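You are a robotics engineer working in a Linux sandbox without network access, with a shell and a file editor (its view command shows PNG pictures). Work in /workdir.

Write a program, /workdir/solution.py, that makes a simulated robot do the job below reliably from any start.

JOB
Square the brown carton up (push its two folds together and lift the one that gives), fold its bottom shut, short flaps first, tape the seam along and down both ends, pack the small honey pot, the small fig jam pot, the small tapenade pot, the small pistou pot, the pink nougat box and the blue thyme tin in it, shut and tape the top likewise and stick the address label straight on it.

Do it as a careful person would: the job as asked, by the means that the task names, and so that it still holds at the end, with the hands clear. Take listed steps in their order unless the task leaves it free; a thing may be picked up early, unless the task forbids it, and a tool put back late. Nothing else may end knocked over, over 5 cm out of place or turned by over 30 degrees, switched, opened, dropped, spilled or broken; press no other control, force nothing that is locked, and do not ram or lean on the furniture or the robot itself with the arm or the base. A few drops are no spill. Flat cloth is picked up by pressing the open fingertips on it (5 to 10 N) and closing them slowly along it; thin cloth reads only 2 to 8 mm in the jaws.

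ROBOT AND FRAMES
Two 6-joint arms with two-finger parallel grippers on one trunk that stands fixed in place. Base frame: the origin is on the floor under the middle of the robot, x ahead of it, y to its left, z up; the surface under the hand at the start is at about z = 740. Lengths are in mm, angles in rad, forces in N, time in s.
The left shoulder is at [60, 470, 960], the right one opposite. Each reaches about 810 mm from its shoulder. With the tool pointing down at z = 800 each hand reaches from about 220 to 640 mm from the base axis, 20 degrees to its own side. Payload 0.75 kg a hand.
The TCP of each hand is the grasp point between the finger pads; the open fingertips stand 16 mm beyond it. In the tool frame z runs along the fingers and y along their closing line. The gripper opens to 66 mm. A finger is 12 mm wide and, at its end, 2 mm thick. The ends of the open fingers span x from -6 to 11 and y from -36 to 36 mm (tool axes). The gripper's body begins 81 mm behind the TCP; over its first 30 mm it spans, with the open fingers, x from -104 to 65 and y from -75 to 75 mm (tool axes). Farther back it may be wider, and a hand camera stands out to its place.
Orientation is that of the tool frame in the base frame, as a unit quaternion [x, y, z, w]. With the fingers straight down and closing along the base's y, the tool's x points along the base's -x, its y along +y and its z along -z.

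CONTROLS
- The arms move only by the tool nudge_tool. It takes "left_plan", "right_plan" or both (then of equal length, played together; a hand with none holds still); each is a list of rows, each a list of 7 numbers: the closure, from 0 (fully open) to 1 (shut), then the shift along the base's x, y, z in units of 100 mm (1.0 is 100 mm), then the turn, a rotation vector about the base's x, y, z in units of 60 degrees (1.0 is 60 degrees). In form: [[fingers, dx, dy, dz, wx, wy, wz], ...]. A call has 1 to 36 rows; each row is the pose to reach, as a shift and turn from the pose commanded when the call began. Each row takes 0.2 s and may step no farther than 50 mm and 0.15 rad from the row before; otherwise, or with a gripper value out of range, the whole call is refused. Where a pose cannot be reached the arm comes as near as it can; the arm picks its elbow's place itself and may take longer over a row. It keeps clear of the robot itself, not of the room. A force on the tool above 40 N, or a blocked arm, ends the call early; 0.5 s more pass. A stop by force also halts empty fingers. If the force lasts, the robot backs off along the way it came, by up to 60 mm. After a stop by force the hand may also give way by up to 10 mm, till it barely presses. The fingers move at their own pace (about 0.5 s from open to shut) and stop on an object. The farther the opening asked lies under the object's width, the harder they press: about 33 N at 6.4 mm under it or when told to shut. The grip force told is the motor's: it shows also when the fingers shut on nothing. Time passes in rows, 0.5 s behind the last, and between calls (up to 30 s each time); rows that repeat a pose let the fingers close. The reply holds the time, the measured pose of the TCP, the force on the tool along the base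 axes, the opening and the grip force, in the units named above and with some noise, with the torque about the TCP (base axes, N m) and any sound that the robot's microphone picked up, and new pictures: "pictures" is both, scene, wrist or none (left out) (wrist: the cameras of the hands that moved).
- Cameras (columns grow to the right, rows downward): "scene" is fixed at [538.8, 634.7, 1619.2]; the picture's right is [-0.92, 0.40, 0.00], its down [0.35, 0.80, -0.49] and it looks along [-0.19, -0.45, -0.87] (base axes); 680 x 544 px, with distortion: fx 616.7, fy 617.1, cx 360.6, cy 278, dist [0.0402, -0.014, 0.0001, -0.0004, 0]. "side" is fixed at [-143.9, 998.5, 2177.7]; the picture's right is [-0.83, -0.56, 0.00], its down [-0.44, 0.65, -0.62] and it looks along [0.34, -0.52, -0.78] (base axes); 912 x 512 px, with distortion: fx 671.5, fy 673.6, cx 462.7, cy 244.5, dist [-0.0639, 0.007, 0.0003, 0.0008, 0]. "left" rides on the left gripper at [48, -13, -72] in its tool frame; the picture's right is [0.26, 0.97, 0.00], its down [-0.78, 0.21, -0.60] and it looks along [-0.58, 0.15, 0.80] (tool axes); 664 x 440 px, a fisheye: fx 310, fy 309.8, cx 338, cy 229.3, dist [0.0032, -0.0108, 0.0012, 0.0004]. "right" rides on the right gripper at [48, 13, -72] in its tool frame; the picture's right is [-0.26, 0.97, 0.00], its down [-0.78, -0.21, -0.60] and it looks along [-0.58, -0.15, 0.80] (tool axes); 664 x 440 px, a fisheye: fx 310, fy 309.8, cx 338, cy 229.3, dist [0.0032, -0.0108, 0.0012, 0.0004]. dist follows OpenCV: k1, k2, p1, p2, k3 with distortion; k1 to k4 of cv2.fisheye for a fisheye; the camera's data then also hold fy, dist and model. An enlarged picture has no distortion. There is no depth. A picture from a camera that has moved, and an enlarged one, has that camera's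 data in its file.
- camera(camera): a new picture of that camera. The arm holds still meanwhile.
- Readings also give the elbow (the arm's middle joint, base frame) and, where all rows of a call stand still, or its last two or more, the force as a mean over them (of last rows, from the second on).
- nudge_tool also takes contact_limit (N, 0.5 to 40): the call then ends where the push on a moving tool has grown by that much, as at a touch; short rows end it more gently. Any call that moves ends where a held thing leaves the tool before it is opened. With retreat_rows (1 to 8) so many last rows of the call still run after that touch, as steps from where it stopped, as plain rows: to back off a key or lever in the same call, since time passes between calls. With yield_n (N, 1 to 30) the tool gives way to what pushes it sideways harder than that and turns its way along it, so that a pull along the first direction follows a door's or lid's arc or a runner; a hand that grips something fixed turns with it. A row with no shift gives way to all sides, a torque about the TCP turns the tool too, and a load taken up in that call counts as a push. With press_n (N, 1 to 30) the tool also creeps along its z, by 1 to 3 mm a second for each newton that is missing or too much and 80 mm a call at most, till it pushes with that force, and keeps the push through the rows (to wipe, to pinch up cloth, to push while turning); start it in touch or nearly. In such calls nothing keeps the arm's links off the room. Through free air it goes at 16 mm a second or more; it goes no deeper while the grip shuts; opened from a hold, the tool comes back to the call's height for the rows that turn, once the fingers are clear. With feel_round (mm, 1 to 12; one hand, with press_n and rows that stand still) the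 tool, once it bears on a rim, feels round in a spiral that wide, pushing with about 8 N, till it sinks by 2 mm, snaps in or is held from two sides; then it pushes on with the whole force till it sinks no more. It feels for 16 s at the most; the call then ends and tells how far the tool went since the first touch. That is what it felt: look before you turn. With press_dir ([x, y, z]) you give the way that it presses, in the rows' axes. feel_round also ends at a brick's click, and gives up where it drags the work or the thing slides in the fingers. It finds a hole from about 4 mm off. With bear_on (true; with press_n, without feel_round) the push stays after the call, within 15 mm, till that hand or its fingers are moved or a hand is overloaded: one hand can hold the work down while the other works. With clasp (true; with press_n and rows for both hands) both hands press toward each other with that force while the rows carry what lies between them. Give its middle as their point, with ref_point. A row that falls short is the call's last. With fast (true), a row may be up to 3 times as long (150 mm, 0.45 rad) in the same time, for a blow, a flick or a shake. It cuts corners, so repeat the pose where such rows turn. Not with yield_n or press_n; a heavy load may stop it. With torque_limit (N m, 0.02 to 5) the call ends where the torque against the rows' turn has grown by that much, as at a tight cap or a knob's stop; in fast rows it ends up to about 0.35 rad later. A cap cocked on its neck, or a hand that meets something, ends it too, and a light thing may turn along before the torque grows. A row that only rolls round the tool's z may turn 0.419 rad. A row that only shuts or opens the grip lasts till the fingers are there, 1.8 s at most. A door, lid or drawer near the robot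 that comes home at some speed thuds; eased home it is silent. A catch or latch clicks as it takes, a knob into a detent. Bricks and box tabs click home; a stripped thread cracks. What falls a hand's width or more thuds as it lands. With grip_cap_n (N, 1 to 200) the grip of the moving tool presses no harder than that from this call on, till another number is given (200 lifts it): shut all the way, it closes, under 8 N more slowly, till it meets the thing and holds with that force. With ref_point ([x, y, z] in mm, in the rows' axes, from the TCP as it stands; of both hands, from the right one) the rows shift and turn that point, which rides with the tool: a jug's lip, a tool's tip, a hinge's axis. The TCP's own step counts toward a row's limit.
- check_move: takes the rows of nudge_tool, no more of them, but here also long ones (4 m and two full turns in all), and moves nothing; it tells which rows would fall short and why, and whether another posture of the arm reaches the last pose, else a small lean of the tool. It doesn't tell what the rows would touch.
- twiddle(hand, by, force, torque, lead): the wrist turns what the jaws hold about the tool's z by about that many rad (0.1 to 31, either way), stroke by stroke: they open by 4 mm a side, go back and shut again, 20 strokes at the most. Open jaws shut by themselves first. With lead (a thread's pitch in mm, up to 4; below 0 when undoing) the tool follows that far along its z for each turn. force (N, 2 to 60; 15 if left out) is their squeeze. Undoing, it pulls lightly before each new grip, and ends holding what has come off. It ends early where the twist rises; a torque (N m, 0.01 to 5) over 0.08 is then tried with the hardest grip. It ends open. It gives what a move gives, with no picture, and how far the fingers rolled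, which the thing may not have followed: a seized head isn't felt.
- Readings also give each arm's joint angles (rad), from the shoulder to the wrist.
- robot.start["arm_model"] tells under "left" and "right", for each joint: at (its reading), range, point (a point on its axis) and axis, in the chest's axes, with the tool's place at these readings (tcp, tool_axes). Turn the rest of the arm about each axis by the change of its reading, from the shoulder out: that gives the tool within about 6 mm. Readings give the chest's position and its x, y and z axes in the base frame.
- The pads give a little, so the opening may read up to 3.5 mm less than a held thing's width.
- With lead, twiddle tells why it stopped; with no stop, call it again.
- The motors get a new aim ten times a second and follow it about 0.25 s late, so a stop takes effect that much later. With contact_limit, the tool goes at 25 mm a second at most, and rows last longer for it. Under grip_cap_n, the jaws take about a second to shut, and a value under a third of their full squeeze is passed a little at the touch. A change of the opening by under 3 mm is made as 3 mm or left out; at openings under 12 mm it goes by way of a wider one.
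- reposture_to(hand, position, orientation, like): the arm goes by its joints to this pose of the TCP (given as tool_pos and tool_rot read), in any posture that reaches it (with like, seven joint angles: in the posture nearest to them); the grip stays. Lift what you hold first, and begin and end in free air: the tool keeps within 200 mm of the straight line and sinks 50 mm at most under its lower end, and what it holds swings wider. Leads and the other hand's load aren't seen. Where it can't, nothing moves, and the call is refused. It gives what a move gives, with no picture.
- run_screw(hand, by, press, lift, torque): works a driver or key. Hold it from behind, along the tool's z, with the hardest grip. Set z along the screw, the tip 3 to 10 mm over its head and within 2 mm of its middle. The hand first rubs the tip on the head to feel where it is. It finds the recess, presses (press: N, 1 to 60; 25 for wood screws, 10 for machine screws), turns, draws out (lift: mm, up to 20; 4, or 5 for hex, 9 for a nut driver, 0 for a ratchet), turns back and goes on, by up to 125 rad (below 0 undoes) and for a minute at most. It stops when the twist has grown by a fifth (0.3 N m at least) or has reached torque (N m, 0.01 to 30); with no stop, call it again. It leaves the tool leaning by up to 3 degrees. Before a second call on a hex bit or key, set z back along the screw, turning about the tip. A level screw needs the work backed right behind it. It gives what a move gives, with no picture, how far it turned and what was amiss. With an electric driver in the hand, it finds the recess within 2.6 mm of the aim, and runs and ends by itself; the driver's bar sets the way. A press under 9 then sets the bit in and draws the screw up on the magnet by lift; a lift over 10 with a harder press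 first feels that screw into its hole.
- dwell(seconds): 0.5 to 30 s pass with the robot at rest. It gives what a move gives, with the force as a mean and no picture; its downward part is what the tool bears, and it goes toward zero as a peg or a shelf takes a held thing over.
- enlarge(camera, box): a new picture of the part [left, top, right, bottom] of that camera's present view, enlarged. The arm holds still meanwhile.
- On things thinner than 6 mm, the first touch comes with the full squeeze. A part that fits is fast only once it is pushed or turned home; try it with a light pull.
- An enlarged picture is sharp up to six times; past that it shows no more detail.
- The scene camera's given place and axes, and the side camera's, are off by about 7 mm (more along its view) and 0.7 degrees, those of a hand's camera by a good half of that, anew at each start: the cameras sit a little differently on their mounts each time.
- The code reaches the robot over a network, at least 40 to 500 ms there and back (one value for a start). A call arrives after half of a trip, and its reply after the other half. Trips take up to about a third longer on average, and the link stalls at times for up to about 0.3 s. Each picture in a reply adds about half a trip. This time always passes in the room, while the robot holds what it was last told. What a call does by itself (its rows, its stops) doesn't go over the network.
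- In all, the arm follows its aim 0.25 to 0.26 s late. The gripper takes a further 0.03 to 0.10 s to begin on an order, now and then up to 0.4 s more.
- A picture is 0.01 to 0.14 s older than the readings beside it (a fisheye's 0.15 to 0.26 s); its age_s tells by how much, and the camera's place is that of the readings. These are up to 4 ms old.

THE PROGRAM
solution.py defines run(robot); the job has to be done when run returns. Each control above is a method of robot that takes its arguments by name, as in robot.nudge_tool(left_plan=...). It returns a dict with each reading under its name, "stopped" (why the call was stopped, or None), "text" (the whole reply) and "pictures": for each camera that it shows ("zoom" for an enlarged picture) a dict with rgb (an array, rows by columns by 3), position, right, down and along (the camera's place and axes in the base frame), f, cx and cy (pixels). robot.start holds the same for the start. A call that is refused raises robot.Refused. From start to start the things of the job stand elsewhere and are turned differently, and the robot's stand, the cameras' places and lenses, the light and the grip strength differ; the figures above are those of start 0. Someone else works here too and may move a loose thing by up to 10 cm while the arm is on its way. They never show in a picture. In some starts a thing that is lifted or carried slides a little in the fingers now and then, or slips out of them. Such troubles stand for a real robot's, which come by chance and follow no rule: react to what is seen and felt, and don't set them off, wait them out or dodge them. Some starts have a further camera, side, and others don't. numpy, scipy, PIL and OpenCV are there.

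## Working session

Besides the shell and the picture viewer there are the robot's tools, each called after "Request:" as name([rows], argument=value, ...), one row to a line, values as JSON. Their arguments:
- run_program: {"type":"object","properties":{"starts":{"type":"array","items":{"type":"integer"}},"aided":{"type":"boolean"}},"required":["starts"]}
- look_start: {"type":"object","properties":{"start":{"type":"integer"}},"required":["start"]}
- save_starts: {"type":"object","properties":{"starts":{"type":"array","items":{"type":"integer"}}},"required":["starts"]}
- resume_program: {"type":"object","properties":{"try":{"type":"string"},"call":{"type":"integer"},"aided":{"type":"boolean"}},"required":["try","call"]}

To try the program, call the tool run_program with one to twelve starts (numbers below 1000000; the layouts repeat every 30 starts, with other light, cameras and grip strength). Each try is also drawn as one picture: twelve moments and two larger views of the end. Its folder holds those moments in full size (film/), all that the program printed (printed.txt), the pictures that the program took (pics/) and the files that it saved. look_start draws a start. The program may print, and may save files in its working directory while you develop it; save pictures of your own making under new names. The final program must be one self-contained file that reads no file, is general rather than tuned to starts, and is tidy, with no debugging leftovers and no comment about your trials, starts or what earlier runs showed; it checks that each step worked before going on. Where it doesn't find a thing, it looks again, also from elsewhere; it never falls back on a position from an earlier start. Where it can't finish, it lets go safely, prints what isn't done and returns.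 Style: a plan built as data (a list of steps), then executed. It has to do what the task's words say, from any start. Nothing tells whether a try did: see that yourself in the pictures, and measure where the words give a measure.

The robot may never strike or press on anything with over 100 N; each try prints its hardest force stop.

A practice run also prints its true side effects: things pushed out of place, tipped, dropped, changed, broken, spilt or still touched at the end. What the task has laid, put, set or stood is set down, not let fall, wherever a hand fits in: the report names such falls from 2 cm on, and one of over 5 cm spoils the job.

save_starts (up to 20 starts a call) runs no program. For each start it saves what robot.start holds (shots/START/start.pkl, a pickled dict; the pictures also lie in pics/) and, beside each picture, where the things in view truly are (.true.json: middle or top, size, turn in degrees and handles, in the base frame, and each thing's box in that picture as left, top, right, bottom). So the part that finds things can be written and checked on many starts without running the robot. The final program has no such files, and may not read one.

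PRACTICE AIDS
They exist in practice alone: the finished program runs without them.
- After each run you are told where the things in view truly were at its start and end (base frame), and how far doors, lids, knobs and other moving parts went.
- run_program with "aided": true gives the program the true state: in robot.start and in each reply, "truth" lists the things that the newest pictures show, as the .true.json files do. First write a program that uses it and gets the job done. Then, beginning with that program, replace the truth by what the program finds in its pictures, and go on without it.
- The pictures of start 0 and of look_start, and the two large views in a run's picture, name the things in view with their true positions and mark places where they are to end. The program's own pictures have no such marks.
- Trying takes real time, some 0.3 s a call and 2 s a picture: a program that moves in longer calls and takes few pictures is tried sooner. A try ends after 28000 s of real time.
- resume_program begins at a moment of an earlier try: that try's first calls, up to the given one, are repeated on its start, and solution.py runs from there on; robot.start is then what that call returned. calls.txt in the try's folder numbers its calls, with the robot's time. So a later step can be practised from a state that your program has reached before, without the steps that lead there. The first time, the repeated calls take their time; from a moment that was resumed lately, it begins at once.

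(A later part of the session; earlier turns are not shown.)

Request:
run_program(starts=[2,6,16,28,34,53], aided=true)

```text
start 2: the program ran to its end; ended at 1806 s after 824 calls; force stops 0; side effects: none; picture: runs/081_start2/film.png
truly, at the start (base frame, mm): brown carton middle [457.0, 126.0, 742.0], turned -86.0 degrees; small honey pot middle [547.0, 310.0, 769.0], turned 156.0 degrees; brown carton inside top [417.0, 123.0, 838.0], turned -86.0 degrees; small fig jam pot middle [467.0, 345.0, 769.0], turned 156.0 degrees; small tapenade pot middle [580.0, 385.0, 769.0], turned 156.0 degrees; small pistou pot middle [500.0, 420.0, 769.0], turned 156.0 degrees; pink nougat box middle [613.0, 460.0, 762.0], turned 156.0 degrees; blue thyme tin middle [532.0, 495.0, 765.0], turned 156.0 degrees; address label middle [564.0, -255.0, 815.0], turned -95.0 degrees; brown carton back bottom flap middle [376.0, -70.0, 752.0], turned to 0.0 degrees (shut 90.0, open 0.0); brown carton back wall middle [470.0, -64.0, 752.0], turned to 178.0 degrees (shut 90.0, open 0.0); brown carton left bottom flap middle [366.0, 130.0, 749.0], turned to 0.0 degrees (shut 90.0, open 0.0); brown carton front bottom flap middle [363.0, 119.0, 742.0], turned to 0.0 degrees (shut 90.0, open 0.0); brown carton left wall middle [456.0, 136.0, 749.0], turned to 2.0 degrees (shut 90.0, open 0.0); preserves board middle [540.0, 403.0, 744.0], turned 156.0 degrees; brown carton back top flap middle [563.0, -57.0, 752.0], turned to 0.0 degrees (shut 90.0, open 0.0)
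truly, at the end (base frame, mm): brown carton middle [397.0, 63.0, 787.0], turned 1.0 degrees; small honey pot middle [468.0, -68.0, 768.0], turned 37.0 degrees; small fig jam pot middle [469.0, -1.0, 768.0], turned 157.0 degrees; small tapenade pot middle [409.0, -78.0, 768.0], turned 8.0 degrees; small pistou pot middle [410.0, 3.0, 768.0], turned 159.0 degrees; pink nougat box middle [338.0, -64.0, 761.0], turned 91.0 degrees; blue thyme tin middle [339.0, -6.0, 764.0], turned 90.0 degrees; address label middle [564.0, -255.0, 815.0], turned -95.0 degrees; brown carton back wall middle [407.0, -130.0, 787.0], turned to 92.0 degrees (shut 90.0, open 0.0); brown carton back top flap middle [406.0, -82.0, 833.0], turned to 90.2 degrees (shut 90.0, open 0.0); red tape gun middle [545.0, -387.0, 769.0], turned 2.0 degrees; preserves board middle [540.0, 403.0, 744.0], turned 156.0 degrees; label feeder middle [592.0, -257.0, 777.0], turned -95.0 degrees; brown carton left top flap middle [343.0, -33.0, 829.0], turned to 90.0 degrees (shut 90.0, open 0.0); brown carton front top flap middle [398.0, 15.0, 833.0], turned to 90.2 degrees (shut 90.0, open 0.0); brown carton back bottom flap middle [406.0, -82.0, 742.0], turned to 90.0 degrees (shut 90.0, open 0.0)
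truly, parts that move: brown carton back bottom flap turns from 90 (shut) to 0 (open) degrees: 0 at the start, 0 to 90.3 on the way, 90 at the end; brown carton back wall turns from 90 (shut) to 0 (open) degrees: 178 at the start, 45 to 178 on the way, 92 at the end; brown carton left bottom flap turns from 90 (shut) to 0 (open) degrees: 0 at the start, 0 to 125.8 on the way, 89.8 at the end; brown carton front bottom flap turns from 90 (shut) to 0 (open) degrees: 0 at the start, -2.1 to 90.3 on the way, 90 at the end; brown carton left wall turns from 90 (shut) to 0 (open) degrees: 2 at the start, 2 to 135 on the way, 88 at the end; brown carton back top flap turns from 90 (shut) to 0 (open) degrees: 0 at the start, -0.4 to 90.3 on the way, 90.2 at the end; brown carton left top flap turns from 90 (shut) to 0 (open) degrees: 0 at the start, 0 to 105.1 on the way, 90 at the end; brown carton right bottom flap turns from 90 (shut) to 0 (open) degrees: -0 at the start, -0 to 122.2 on the way, 89.8 at the end
0#0 1#56 2#65 3#80 4#100 5#116 6#129 7#142 8#176 9#189 roller[92,-5][87,3,15]0.66 roller[89,12][90,12,0]0.54 (far unseen #228) (far unseen #232) (far unseen #235) Could not tape the bottom: the tape (far) is not to be seen.
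roller[91,9][91,9,12]0.64 roller[90,5][89,4,1]0.56 (far unseen #302) (far unseen #306) 10#309 11#314 12#314 13#328 (carton err [-5,2,1,1,0,1,0,3] res 1 #343) 14#343 15#354 16#374 17#394 18#414 19#434 20#455 21#476 22#490 23#501 24#532 25#545 roller[91,-5][86,1,16]0.56 roller[91,19][89,20,1]0.57 (far unseen #583) (far unseen #586) (far unseen #589) Could not tape the top: the tape (far) is not to be seen.
roller[93,-12][89,-4,14]0.38 roller[94,14][94,15,1]0.60 (far unseen #657) (far unseen #660) (far unseen #663) Could not tape the top: the tape (far) is not to be seen.
roller[94,-12][90,-2,16]0.38 roller[94,15][94,16,1]0.55 (far unseen #731) (far unseen #734) (far unseen #737) Could not tape the top: the tape (far) is not to be seen.
roller[95,-10][90,-3,16]0.42 roller[94,17][93,16,2]0.54 (far unseen #805) (far unseen #808) (far unseen #811) Could not tape the top: the tape (far) is not to be seen.
GAVE UP 25 811

start 6: the program ran to its end; ended at 1248 s after 621 calls; force stops 0; side effects: none; picture: runs/081_start6/film.png
truly, at the start (base frame, mm): brown carton middle [490.0, 125.0, 742.0], turned -90.0 degrees; small honey pot middle [494.0, 508.0, 769.0], turned -55.0 degrees; brown carton inside top [450.0, 125.0, 838.0], turned -90.0 degrees; small fig jam pot middle [545.0, 436.0, 769.0], turned -55.0 degrees; small tapenade pot middle [427.0, 461.0, 769.0], turned -55.0 degrees; small pistou pot middle [478.0, 389.0, 769.0], turned -55.0 degrees; pink nougat box middle [360.0, 413.0, 762.0], turned -55.0 degrees; blue thyme tin middle [411.0, 342.0, 765.0], turned -55.0 degrees; address label middle [542.0, -265.0, 815.0], turned -90.0 degrees; brown carton back bottom flap middle [396.0, -65.0, 752.0], turned to 0.0 degrees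 (shut 90.0, open 0.0); brown carton left bottom flap middle [400.0, 135.0, 749.0], turned to 0.0 degrees (shut 90.0, open 0.0); brown carton front bottom flap middle [396.0, 125.0, 742.0], turned to 0.0 degrees (shut 90.0, open 0.0); brown carton right bottom flap middle [400.0, -75.0, 745.0], turned to -0.0 degrees (shut 90.0, open 0.0); brown carton back wall middle [490.0, -65.0, 752.0], turned to 178.0 degrees (shut 90.0, open 0.0); brown carton left wall middle [490.0, 135.0, 749.0], turned to 2.0 degrees (shut 90.0, open 0.0); brown carton right wall middle [490.0, -75.0, 745.0], turned to 2.0 degrees (shut 90.0, open 0.0)
truly, at the end (base frame, mm): brown carton middle [400.0, 66.0, 787.0], turned 1.0 degrees; small honey pot middle [477.0, -77.0, 768.0], turned -119.0 degrees; brown carton inside top [401.0, -30.0, 748.0], turned 1.0 degrees; small fig jam pot middle [472.0, 5.0, 768.0], turned -52.0 degrees; small tapenade pot middle [414.0, -72.0, 768.0], turned -71.0 degrees; small pistou pot middle [414.0, 4.0, 768.0], turned -54.0 degrees; pink nougat box middle [343.0, -63.0, 761.0], turned -89.0 degrees; blue thyme tin middle [341.0, -4.0, 764.0], turned -90.0 degrees; address label middle [403.0, 6.0, 835.0], turned -89.0 degrees; preserves board middle [452.0, 425.0, 744.0], turned -55.0 degrees; red tape gun middle [511.0, -394.0, 769.0], turned 1.0 degrees; brown carton back wall middle [407.0, -127.0, 787.0], turned to 91.5 degrees (shut 90.0, open 0.0); brown carton back top flap middle [407.0, -79.0, 833.0], turned to 90.1 degrees (shut 90.0, open 0.0); label feeder middle [570.0, -265.0, 777.0], turned -90.0 degrees; brown carton left top flap middle [345.0, -30.0, 829.0], turned to 90.0 degrees (shut 90.0, open 0.0); brown carton front top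 flap middle [400.0, 18.0, 833.0], turned to 90.2 degrees (shut 90.0, open 0.0)
truly, parts that move: brown carton back bottom flap turns from 90 (shut) to 0 (open) degrees: 0 at the start, -0.1 to 90.3 on the way, 90 at the end; brown carton left bottom flap turns from 90 (shut) to 0 (open) degrees: 0 at the start, 0 to 125.1 on the way, 89.8 at the end; brown carton front bottom flap turns from 90 (shut) to 0 (open) degrees: 0 at the start, -2.6 to 90.4 on the way, 90 at the end; brown carton right bottom flap turns from 90 (shut) to 0 (open) degrees: -0 at the start, -0 to 123.5 on the way, 89.8 at the end; brown carton back wall turns from 90 (shut) to 0 (open) degrees: 178 at the start, 45 to 178 on the way, 91.5 at the end; brown carton left wall turns from 90 (shut) to 0 (open) degrees: 2 at the start, 2 to 135 on the way, 88.5 at the end; brown carton right wall turns from 90 (shut) to 0 (open) degrees: 2 at the start, 2 to 135 on the way, 88.5 at the end; brown carton back top flap turns from 90 (shut) to 0 (open) degrees: 0 at the start, -0.7 to 90.3 on the way, 90.1 at the end
0#0 1#56 (label unseen #59) (label unseen #62) 2#71 3#86 4#106 5#121 6#135 7#148 8#182 9#195 roller[88,13][91,12,10]0.39 Could not tape the bottom: the roller slipped off the carton.
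(carton unseen #215) (carton unseen #215) roller[87,-6][87,-1,12]0.28 roller[92,5][89,8,0]0.30 (carton unseen #268) (carton unseen #268) (seam unseen #274) 10#285 11#290 12#290 13#304 14#319 15#330 16#350 17#370 (tapenade pot unseen #378) Could not pack the tapenade pot: the tapenade pot is not where it was.
18#405 19#425 20#446 21#467 (carton unseen #481) 22#484 23#495 24#526 25#539 roller[80,11][83,11,9]0.43 roller[85,11][87,11,0]0.33 26#577 27#582 (label unseen #586) label [0,-3,0] label [-1,-1,0] 28#617 [end] #621 1248s

start 16: the program ran to its end; ended at 1059 s after 587 calls; force stops 0; side effects: none; picture: runs/081_start16/film.png
truly, at the start (base frame, mm): brown carton middle [357.0, 73.0, 742.0], turned -86.0 degrees; small honey pot middle [375.0, 471.0, 769.0], turned -14.0 degrees; brown carton inside top [318.0, 70.0, 838.0], turned -86.0 degrees; small fig jam pot middle [461.0, 449.0, 769.0], turned -14.0 degrees; small tapenade pot middle [355.0, 391.0, 769.0], turned -14.0 degrees; small pistou pot middle [440.0, 369.0, 769.0], turned -14.0 degrees; pink nougat box middle [335.0, 312.0, 762.0], turned -14.0 degrees; blue thyme tin middle [420.0, 290.0, 765.0], turned -14.0 degrees; address label middle [431.0, -306.0, 815.0], turned -84.0 degrees; brown carton left wall middle [356.0, 83.0, 749.0], turned to 2.0 degrees (shut 90.0, open 0.0); brown carton back wall middle [370.0, -117.0, 752.0], turned to 178.0 degrees (shut 90.0, open 0.0); brown carton left bottom flap middle [267.0, 77.0, 749.0], turned to 0.0 degrees (shut 90.0, open 0.0); brown carton front bottom flap middle [264.0, 66.0, 742.0], turned to 0.0 degrees (shut 90.0, open 0.0); brown carton left top flap middle [446.0, 89.0, 749.0], turned to 0.0 degrees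 (shut 90.0, open 0.0); preserves board middle [398.0, 380.0, 744.0], turned -14.0 degrees; brown carton back bottom flap middle [277.0, -123.0, 752.0], turned to 0.0 degrees (shut 90.0, open 0.0)
truly, at the end (base frame, mm): brown carton middle [407.0, 66.0, 787.0], turned 0.0 degrees; small honey pot middle [483.0, -72.0, 768.0], turned -110.0 degrees; small fig jam pot middle [476.0, 1.0, 768.0], turned -55.0 degrees; small tapenade pot middle [419.0, -72.0, 768.0], turned -6.0 degrees; small pistou pot middle [422.0, 6.0, 768.0], turned -35.0 degrees; pink nougat box middle [352.0, -60.0, 761.0], turned 90.0 degrees; blue thyme tin middle [347.0, -4.0, 764.0], turned -90.0 degrees; address label middle [431.0, -306.0, 815.0], turned -84.0 degrees; label feeder middle [459.0, -303.0, 777.0], turned -84.0 degrees; preserves board middle [398.0, 380.0, 744.0], turned -14.0 degrees; red tape gun middle [440.0, -451.0, 769.0], turned 1.0 degrees; brown carton back wall middle [412.0, -128.0, 787.0], turned to 91.4 degrees (shut 90.0, open 0.0); brown carton back top flap middle [412.0, -80.0, 833.0], turned to 90.2 degrees (shut 90.0, open 0.0); brown carton left top flap middle [351.0, -30.0, 829.0], turned to 90.0 degrees (shut 90.0, open 0.0); brown carton front top flap middle [407.0, 17.0, 833.0], turned to 90.2 degrees (shut 90.0, open 0.0); brown carton back bottom flap middle [412.0, -80.0, 742.0], turned to 90.0 degrees (shut 90.0, open 0.0)
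truly, parts that move: brown carton left wall turns from 90 (shut) to 0 (open) degrees: 2 at the start, 2 to 135 on the way, 88.6 at the end; brown carton back wall turns from 90 (shut) to 0 (open) degrees: 178 at the start, 45 to 178 on the way, 91.4 at the end; brown carton left bottom flap turns from 90 (shut) to 0 (open) degrees: 0 at the start, 0 to 125.2 on the way, 89.8 at the end; brown carton front bottom flap turns from 90 (shut) to 0 (open) degrees: 0 at the start, -1.2 to 90.3 on the way, 90 at the end; brown carton left top flap turns from 90 (shut) to 0 (open) degrees: 0 at the start, 0 to 105.6 on the way, 90 at the end; brown carton back bottom flap turns from 90 (shut) to 0 (open) degrees: 0 at the start, 0 to 90.3 on the way, 90 at the end; brown carton back top flap turns from 90 (shut) to 0 (open) degrees: 0 at the start, -0.5 to 90.3 on the way, 90.2 at the end; brown carton right bottom flap turns from 90 (shut) to 0 (open) degrees: -0 at the start, -0 to 122.8 on the way, 89.8 at the end
0#0 1#56 2#65 3#80 4#100 5#115 6#129 7#142 8#176 9#189 roller[92,-1][91,1,12]0.50 roller[94,3][95,1,0]0.52 10#227 11#232 12#232 13#246 14#262 15#273 16#293 17#313 18#333 19#353 (nougat box unseen #362) Could not pack the nougat box: the nougat box is not where it was.
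20#391 21#412 22#426 23#437 24#468 25#481 roller[91,-2][88,4,11]0.52 roller[90,11][89,10,1]0.49 26#520 27#525 Could not stick the label on: a move was stopped: out of reach.
Could not stick the label on: a move was stopped: out of reach.
Could not stick the label on: a move was stopped: out of reach.
Could not stick the label on: a move was stopped: out of reach.
GAVE UP 27 579

start 28: the program ran to its end; ended at 1072 s after 558 calls; force stops 0; side effects: none; picture: runs/081_start28/film.png
truly, at the start (base frame, mm): brown carton middle [350.0, 33.0, 742.0], turned -63.0 degrees; small honey pot middle [415.0, 289.0, 769.0], turned 150.0 degrees; brown carton inside top [314.0, 16.0, 838.0], turned -63.0 degrees; small fig jam pot middle [339.0, 333.0, 769.0], turned 150.0 degrees; small tapenade pot middle [456.0, 360.0, 769.0], turned 150.0 degrees; small pistou pot middle [380.0, 404.0, 769.0], turned 150.0 degrees; pink nougat box middle [497.0, 431.0, 762.0], turned 150.0 degrees; blue thyme tin middle [421.0, 475.0, 765.0], turned 150.0 degrees; address label middle [467.0, -308.0, 815.0], turned -83.0 degrees; brown carton left wall middle [345.0, 42.0, 749.0], turned to 2.0 degrees (shut 90.0, open 0.0); brown carton left bottom flap middle [265.0, 2.0, 749.0], turned to 0.0 degrees (shut 90.0, open 0.0); brown carton front bottom flap middle [266.0, -9.0, 742.0], turned to 0.0 degrees (shut 90.0, open 0.0); brown carton left top flap middle [426.0, 83.0, 749.0], turned to 0.0 degrees (shut 90.0, open 0.0); brown carton front top flap middle [434.0, 75.0, 742.0], turned to 0.0 degrees (shut 90.0, open 0.0); brown carton back wall middle [435.0, -137.0, 752.0], turned to 178.0 degrees (shut 90.0, open 0.0); brown carton back bottom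 flap middle [351.0, -179.0, 752.0], turned to 0.0 degrees (shut 90.0, open 0.0)
truly, at the end (base frame, mm): brown carton middle [400.0, 66.0, 787.0], turned 0.0 degrees; small honey pot middle [476.0, -68.0, 768.0], turned 130.0 degrees; brown carton inside top [400.0, -30.0, 748.0], turned 0.0 degrees; small fig jam pot middle [472.0, 0.0, 768.0], turned 150.0 degrees; small tapenade pot middle [411.0, -68.0, 768.0], turned -143.0 degrees; small pistou pot middle [413.0, 8.0, 768.0], turned 151.0 degrees; pink nougat box middle [337.0, -64.0, 761.0], turned -97.0 degrees; blue thyme tin middle [341.0, -2.0, 764.0], turned 90.0 degrees; address label middle [403.0, 7.0, 835.0], turned -89.0 degrees; red tape gun middle [389.0, -452.0, 769.0], turned -1.0 degrees; preserves board middle [418.0, 382.0, 744.0], turned 150.0 degrees; label feeder middle [495.0, -304.0, 777.0], turned -83.0 degrees; brown carton back wall middle [405.0, -127.0, 787.0], turned to 91.6 degrees (shut 90.0, open 0.0); brown carton back top flap middle [405.0, -79.0, 833.0], turned to 90.1 degrees (shut 90.0, open 0.0); brown carton left top flap middle [344.0, -29.0, 829.0], turned to 90.0 degrees (shut 90.0, open 0.0); brown carton front top flap middle [400.0, 18.0, 833.0], turned to 90.2 degrees (shut 90.0, open 0.0)
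truly, parts that move: brown carton left wall turns from 90 (shut) to 0 (open) degrees: 2 at the start, 2 to 135 on the way, 88.4 at the end; brown carton left bottom flap turns from 90 (shut) to 0 (open) degrees: 0 at the start, 0 to 124.8 on the way, 89.8 at the end; brown carton front bottom flap turns from 90 (shut) to 0 (open) degrees: 0 at the start, -1.9 to 90.4 on the way, 90 at the end; brown carton left top flap turns from 90 (shut) to 0 (open) degrees: 0 at the start, 0 to 110.5 on the way, 90 at the end; brown carton front top flap turns from 90 (shut) to 0 (open) degrees: 0 at the start, 0 to 90.3 on the way, 90.2 at the end; brown carton back wall turns from 90 (shut) to 0 (open) degrees: 178 at the start, 45 to 178 on the way, 91.6 at the end; brown carton back bottom flap turns from 90 (shut) to 0 (open) degrees: 0 at the start, 0 to 90.3 on the way, 90 at the end; brown carton right bottom flap turns from 90 (shut) to 0 (open) degrees: -0 at the start, -0 to 123.9 on the way, 89.8 at the end
0#0 1#57 2#66 3#81 (carton off [-3,-9,0,3,15,-3,0,0]) (carton err [0,0,1,0,15,-3,0,0] res 1 #101) 4#101 (carton off [-2,1,-1,-1,-14,1,-1,1]) 5#116 6#129 7#142 8#176 9#189 roller[87,4][85,3,13]0.53 roller[92,1][92,1,0]0.51 10#227 11#232 12#232 13#246 14#261 15#272 16#292 (fig jam pot unseen #300) Could not pack the fig jam pot: the fig jam pot is not where it was.
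17#327 18#347 19#367 20#388 21#409 22#423 23#434 24#465 25#478 roller[83,4][81,4,7]0.47 roller[87,9][87,7,-1]0.45 26#517 27#522 label [-1,4,-2] label [0,0,0] 28#554 [end] #558 1072s

start 34: the program ran to its end; ended at 1033 s after 542 calls; force stops 0; side effects: none; picture: runs/081_start34/film.png
truly, at the start (base frame, mm): brown carton middle [483.0, 119.0, 742.0], turned -99.0 degrees; small honey pot middle [391.0, 309.0, 769.0], turned 137.0 degrees; brown carton inside top [444.0, 125.0, 838.0], turned -99.0 degrees; small fig jam pot middle [326.0, 368.0, 769.0], turned 137.0 degrees; small tapenade pot middle [446.0, 369.0, 769.0], turned 137.0 degrees; small pistou pot middle [382.0, 429.0, 769.0], turned 137.0 degrees; pink nougat box middle [502.0, 429.0, 762.0], turned 137.0 degrees; blue thyme tin middle [437.0, 489.0, 765.0], turned 137.0 degrees; address label middle [521.0, -252.0, 815.0], turned -97.0 degrees; brown carton back bottom flap middle [362.0, -55.0, 752.0], turned to 0.0 degrees (shut 90.0, open 0.0); brown carton left bottom flap middle [395.0, 142.0, 749.0], turned to 0.0 degrees (shut 90.0, open 0.0); brown carton front bottom flap middle [390.0, 133.0, 742.0], turned to 0.0 degrees (shut 90.0, open 0.0); brown carton back wall middle [455.0, -69.0, 752.0], turned to 178.0 degrees (shut 90.0, open 0.0); brown carton left wall middle [484.0, 129.0, 749.0], turned to 2.0 degrees (shut 90.0, open 0.0); preserves board middle [414.0, 399.0, 744.0], turned 137.0 degrees; brown carton back top flap middle [547.0, -83.0, 752.0], turned to 0.0 degrees (shut 90.0, open 0.0)
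truly, at the end (base frame, mm): brown carton middle [400.0, 73.0, 787.0], turned 1.0 degrees; small honey pot middle [474.0, -57.0, 768.0], turned -43.0 degrees; brown carton inside top [401.0, -24.0, 748.0], turned 1.0 degrees; small fig jam pot middle [468.0, 8.0, 768.0], turned 112.0 degrees; small tapenade pot middle [414.0, -65.0, 768.0], turned -136.0 degrees; small pistou pot middle [414.0, 15.0, 768.0], turned 138.0 degrees; pink nougat box middle [344.0, -53.0, 761.0], turned -89.0 degrees; blue thyme tin middle [344.0, 3.0, 764.0], turned 91.0 degrees; address label middle [406.0, 12.0, 835.0], turned -89.0 degrees; preserves board middle [414.0, 399.0, 744.0], turned 137.0 degrees; red tape gun middle [447.0, -402.0, 769.0], turned 2.0 degrees; brown carton back wall middle [408.0, -121.0, 787.0], turned to 91.5 degrees (shut 90.0, open 0.0); label feeder middle [549.0, -256.0, 777.0], turned -97.0 degrees; brown carton back top flap middle [407.0, -72.0, 833.0], turned to 90.2 degrees (shut 90.0, open 0.0); brown carton left top flap middle [345.0, -24.0, 829.0], turned to 90.0 degrees (shut 90.0, open 0.0); brown carton front top flap middle [401.0, 25.0, 833.0], turned to 90.2 degrees (shut 90.0, open 0.0)
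truly, parts that move: brown carton back bottom flap turns from 90 (shut) to 0 (open) degrees: 0 at the start, 0 to 90.3 on the way, 90 at the end; brown carton left bottom flap turns from 90 (shut) to 0 (open) degrees: 0 at the start, 0 to 124.3 on the way, 89.8 at the end; brown carton front bottom flap turns from 90 (shut) to 0 (open) degrees: 0 at the start, -1.7 to 90.4 on the way, 90 at the end; brown carton back wall turns from 90 (shut) to 0 (open) degrees: 178 at the start, 45 to 178 on the way, 91.5 at the end; brown carton left wall turns from 90 (shut) to 0 (open) degrees: 2 at the start, 2 to 135 on the way, 88.5 at the end; brown carton back top flap turns from 90 (shut) to 0 (open) degrees: 0 at the start, -0.5 to 90.3 on the way, 90.2 at the end; brown carton left top flap turns from 90 (shut) to 0 (open) degrees: 0 at the start, 0 to 106.9 on the way, 90 at the end; brown carton right bottom flap turns from 90 (shut) to 0 (open) degrees: -0 at the start, -0 to 122.6 on the way, 89.8 at the end
0#0 1#56 2#65 3#80 4#100 5#115 6#129 7#142 8#176 9#189 roller[90,9][90,10,13]0.71 roller[92,4][93,3,0]0.62 10#226 11#231 12#231 13#245 14#260 15#271 16#292 17#312 18#332 19#352 20#373 21#394 22#408 23#419 24#450 25#463 roller[91,-3][91,0,13]0.27 roller[90,11][91,11,1]0.61 26#501 27#506 label [-4,1,2] label [3,-3,0] 28#538 [end] #542 1033s

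start 53: the program ran to its end; ended at 1587 s after 708 calls; force stops 0; side effects: none; picture: runs/081_start53/film.png
truly, at the start (base frame, mm): brown carton middle [440.0, 125.0, 742.0], turned -90.0 degrees; small honey pot middle [445.0, 290.0, 769.0], turned -177.0 degrees; brown carton inside top [400.0, 125.0, 838.0], turned -90.0 degrees; small fig jam pot middle [358.0, 286.0, 769.0], turned -177.0 degrees; small tapenade pot middle [441.0, 372.0, 769.0], turned -177.0 degrees; small pistou pot middle [353.0, 367.0, 769.0], turned -177.0 degrees; pink nougat box middle [437.0, 454.0, 762.0], turned -177.0 degrees; blue thyme tin middle [349.0, 449.0, 765.0], turned -177.0 degrees; address label middle [492.0, -265.0, 815.0], turned -90.0 degrees; preserves board middle [397.0, 370.0, 744.0], turned -177.0 degrees; brown carton back bottom flap middle [346.0, -65.0, 752.0], turned to 0.0 degrees (shut 90.0, open 0.0); brown carton right bottom flap middle [350.0, -75.0, 745.0], turned to -0.0 degrees (shut 90.0, open 0.0); brown carton back wall middle [440.0, -65.0, 752.0], turned to 178.0 degrees (shut 90.0, open 0.0); brown carton left bottom flap middle [350.0, 135.0, 749.0], turned to 0.0 degrees (shut 90.0, open 0.0); brown carton front bottom flap middle [346.0, 125.0, 742.0], turned to 0.0 degrees (shut 90.0, open 0.0); brown carton right wall middle [440.0, -75.0, 745.0], turned to 2.0 degrees (shut 90.0, open 0.0)
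truly, at the end (base frame, mm): brown carton middle [406.0, 65.0, 787.0], turned 0.0 degrees; small honey pot middle [477.0, -70.0, 768.0], turned 123.0 degrees; brown carton inside top [407.0, -32.0, 748.0], turned 0.0 degrees; small fig jam pot middle [477.0, 0.0, 768.0], turned -158.0 degrees; small tapenade pot middle [420.0, -78.0, 768.0], turned -145.0 degrees; small pistou pot middle [414.0, 2.0, 768.0], turned -176.0 degrees; pink nougat box middle [346.0, -62.0, 761.0], turned -89.0 degrees; blue thyme tin middle [347.0, -5.0, 764.0], turned 90.0 degrees; address label middle [406.0, 6.0, 835.0], turned -90.0 degrees; preserves board middle [397.0, 370.0, 744.0], turned -177.0 degrees; red tape gun middle [487.0, -389.0, 769.0], turned 2.0 degrees; label feeder middle [520.0, -265.0, 777.0], turned -90.0 degrees; brown carton back wall middle [410.0, -129.0, 787.0], turned to 90.9 degrees (shut 90.0, open 0.0); brown carton back top flap middle [410.0, -81.0, 833.0], turned to 90.1 degrees (shut 90.0, open 0.0); brown carton left top flap middle [350.0, -32.0, 829.0], turned to 90.0 degrees (shut 90.0, open 0.0); brown carton front top flap middle [407.0, 17.0, 833.0], turned to 90.2 degrees (shut 90.0, open 0.0)
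truly, parts that move: brown carton back bottom flap turns from 90 (shut) to 0 (open) degrees: 0 at the start, 0 to 90.3 on the way, 90 at the end; brown carton right bottom flap turns from 90 (shut) to 0 (open) degrees: -0 at the start, -0 to 122.8 on the way, 89.8 at the end; brown carton back wall turns from 90 (shut) to 0 (open) degrees: 178 at the start, 45 to 178 on the way, 90.9 at the end; brown carton left bottom flap turns from 90 (shut) to 0 (open) degrees: 0 at the start, 0 to 124.9 on the way, 89.8 at the end; brown carton front bottom flap turns from 90 (shut) to 0 (open) degrees: 0 at the start, -1.3 to 90.3 on the way, 90 at the end; brown carton right wall turns from 90 (shut) to 0 (open) degrees: 2 at the start, 2 to 135 on the way, 89.1 at the end; brown carton back top flap turns from 90 (shut) to 0 (open) degrees: 0 at the start, -0.5 to 90.3 on the way, 90.1 at the end; brown carton right top flap turns from 90 (shut) to 0 (open) degrees: -0 at the start, -0 to 109.1 on the way, 90 at the end
0#0 1#56 2#68 3#83 4#103 5#119 6#133 7#146 8#180 9#193 roller[86,4][85,7,13]0.61 roller[89,6][89,4,0]0.58 10#230 11#235 12#235 13#250 14#265 15#276 (honey pot unseen #284) Could not pack the honey pot: the honey pot is not where it was.
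16#311 17#331 18#351 19#371 20#392 21#413 22#427 23#438 24#469 25#482 roller[84,2][82,3,12]0.55 roller[87,11][87,10,1]0.55 (far unseen #520) (far unseen #523) (far unseen #526) Could not tape the top: the tape (far) is not to be seen.
roller[90,-3][90,3,15]0.39 roller[89,10][87,9,1]0.56 (far unseen #593) (far unseen #596) (far unseen #599) Could not tape the top: the tape (far) is not to be seen.
roller[88,1][88,1,12]0.34 roller[90,10][91,8,0]0.56 26#667 27#672 label [1,-4,2] label [-2,0,0] 28#704 [end] #708 1586s
```

```bash
cd /workdir && ls && wc -l lib/*.py
```

```text
cal1.py
cal2.py
dev.py
dry.py
dry2.py
dry3.py
exp
fr1.py
fr2.py
fr3.py
gv.pkl
k.py
lay.py
lib
mk.sh
mk2.sh
mk3.sh
mont.py
mv.py
off.py
old
pics
pr.sh
runs
shots
solution.py
src
st.py
start0
sub.py
t1.py
t10.py
t11.py
t12.py
t13.py
t14.py
t15.py
t16.py
t17.py
t18.py
t19.py
t2.py
t20.py
t21.py
t22.py
t23.py
t24.py
t25.py
t3.py
t30.py
t31.py
t32.py
t32_1.py
t32_3.py
t33.py
t34.py
t35.py
t36.py
t37.py
t38.py
t39.py
t4.py
t40.py
t41.py
t42.py
t43.py
t44.py
t45.py
t46.py
t47.py
t48.py
t49.py
t5.py
t50.py
t51.py
t52.py
t53.py
t54.py
t55.py
t56.py
t57.py
t58.py
t59.py
t6.py
t60.py
t61.py
t62.py
t7.py
t8.py
t9.py
tr.py
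v
vv.py
    92 lib/a_geo.py
   194 lib/b_arm.py
   167 lib/c_rig.py
    90 lib/d_things.py
   172 lib/e_sight.py
   269 lib/e_view.py
   193 lib/f_eyes.py
   575 lib/g_job.py
    40 lib/h_plan.py
    10 lib/i_run.py
   142 lib/z_dev.py
  1944 total
```

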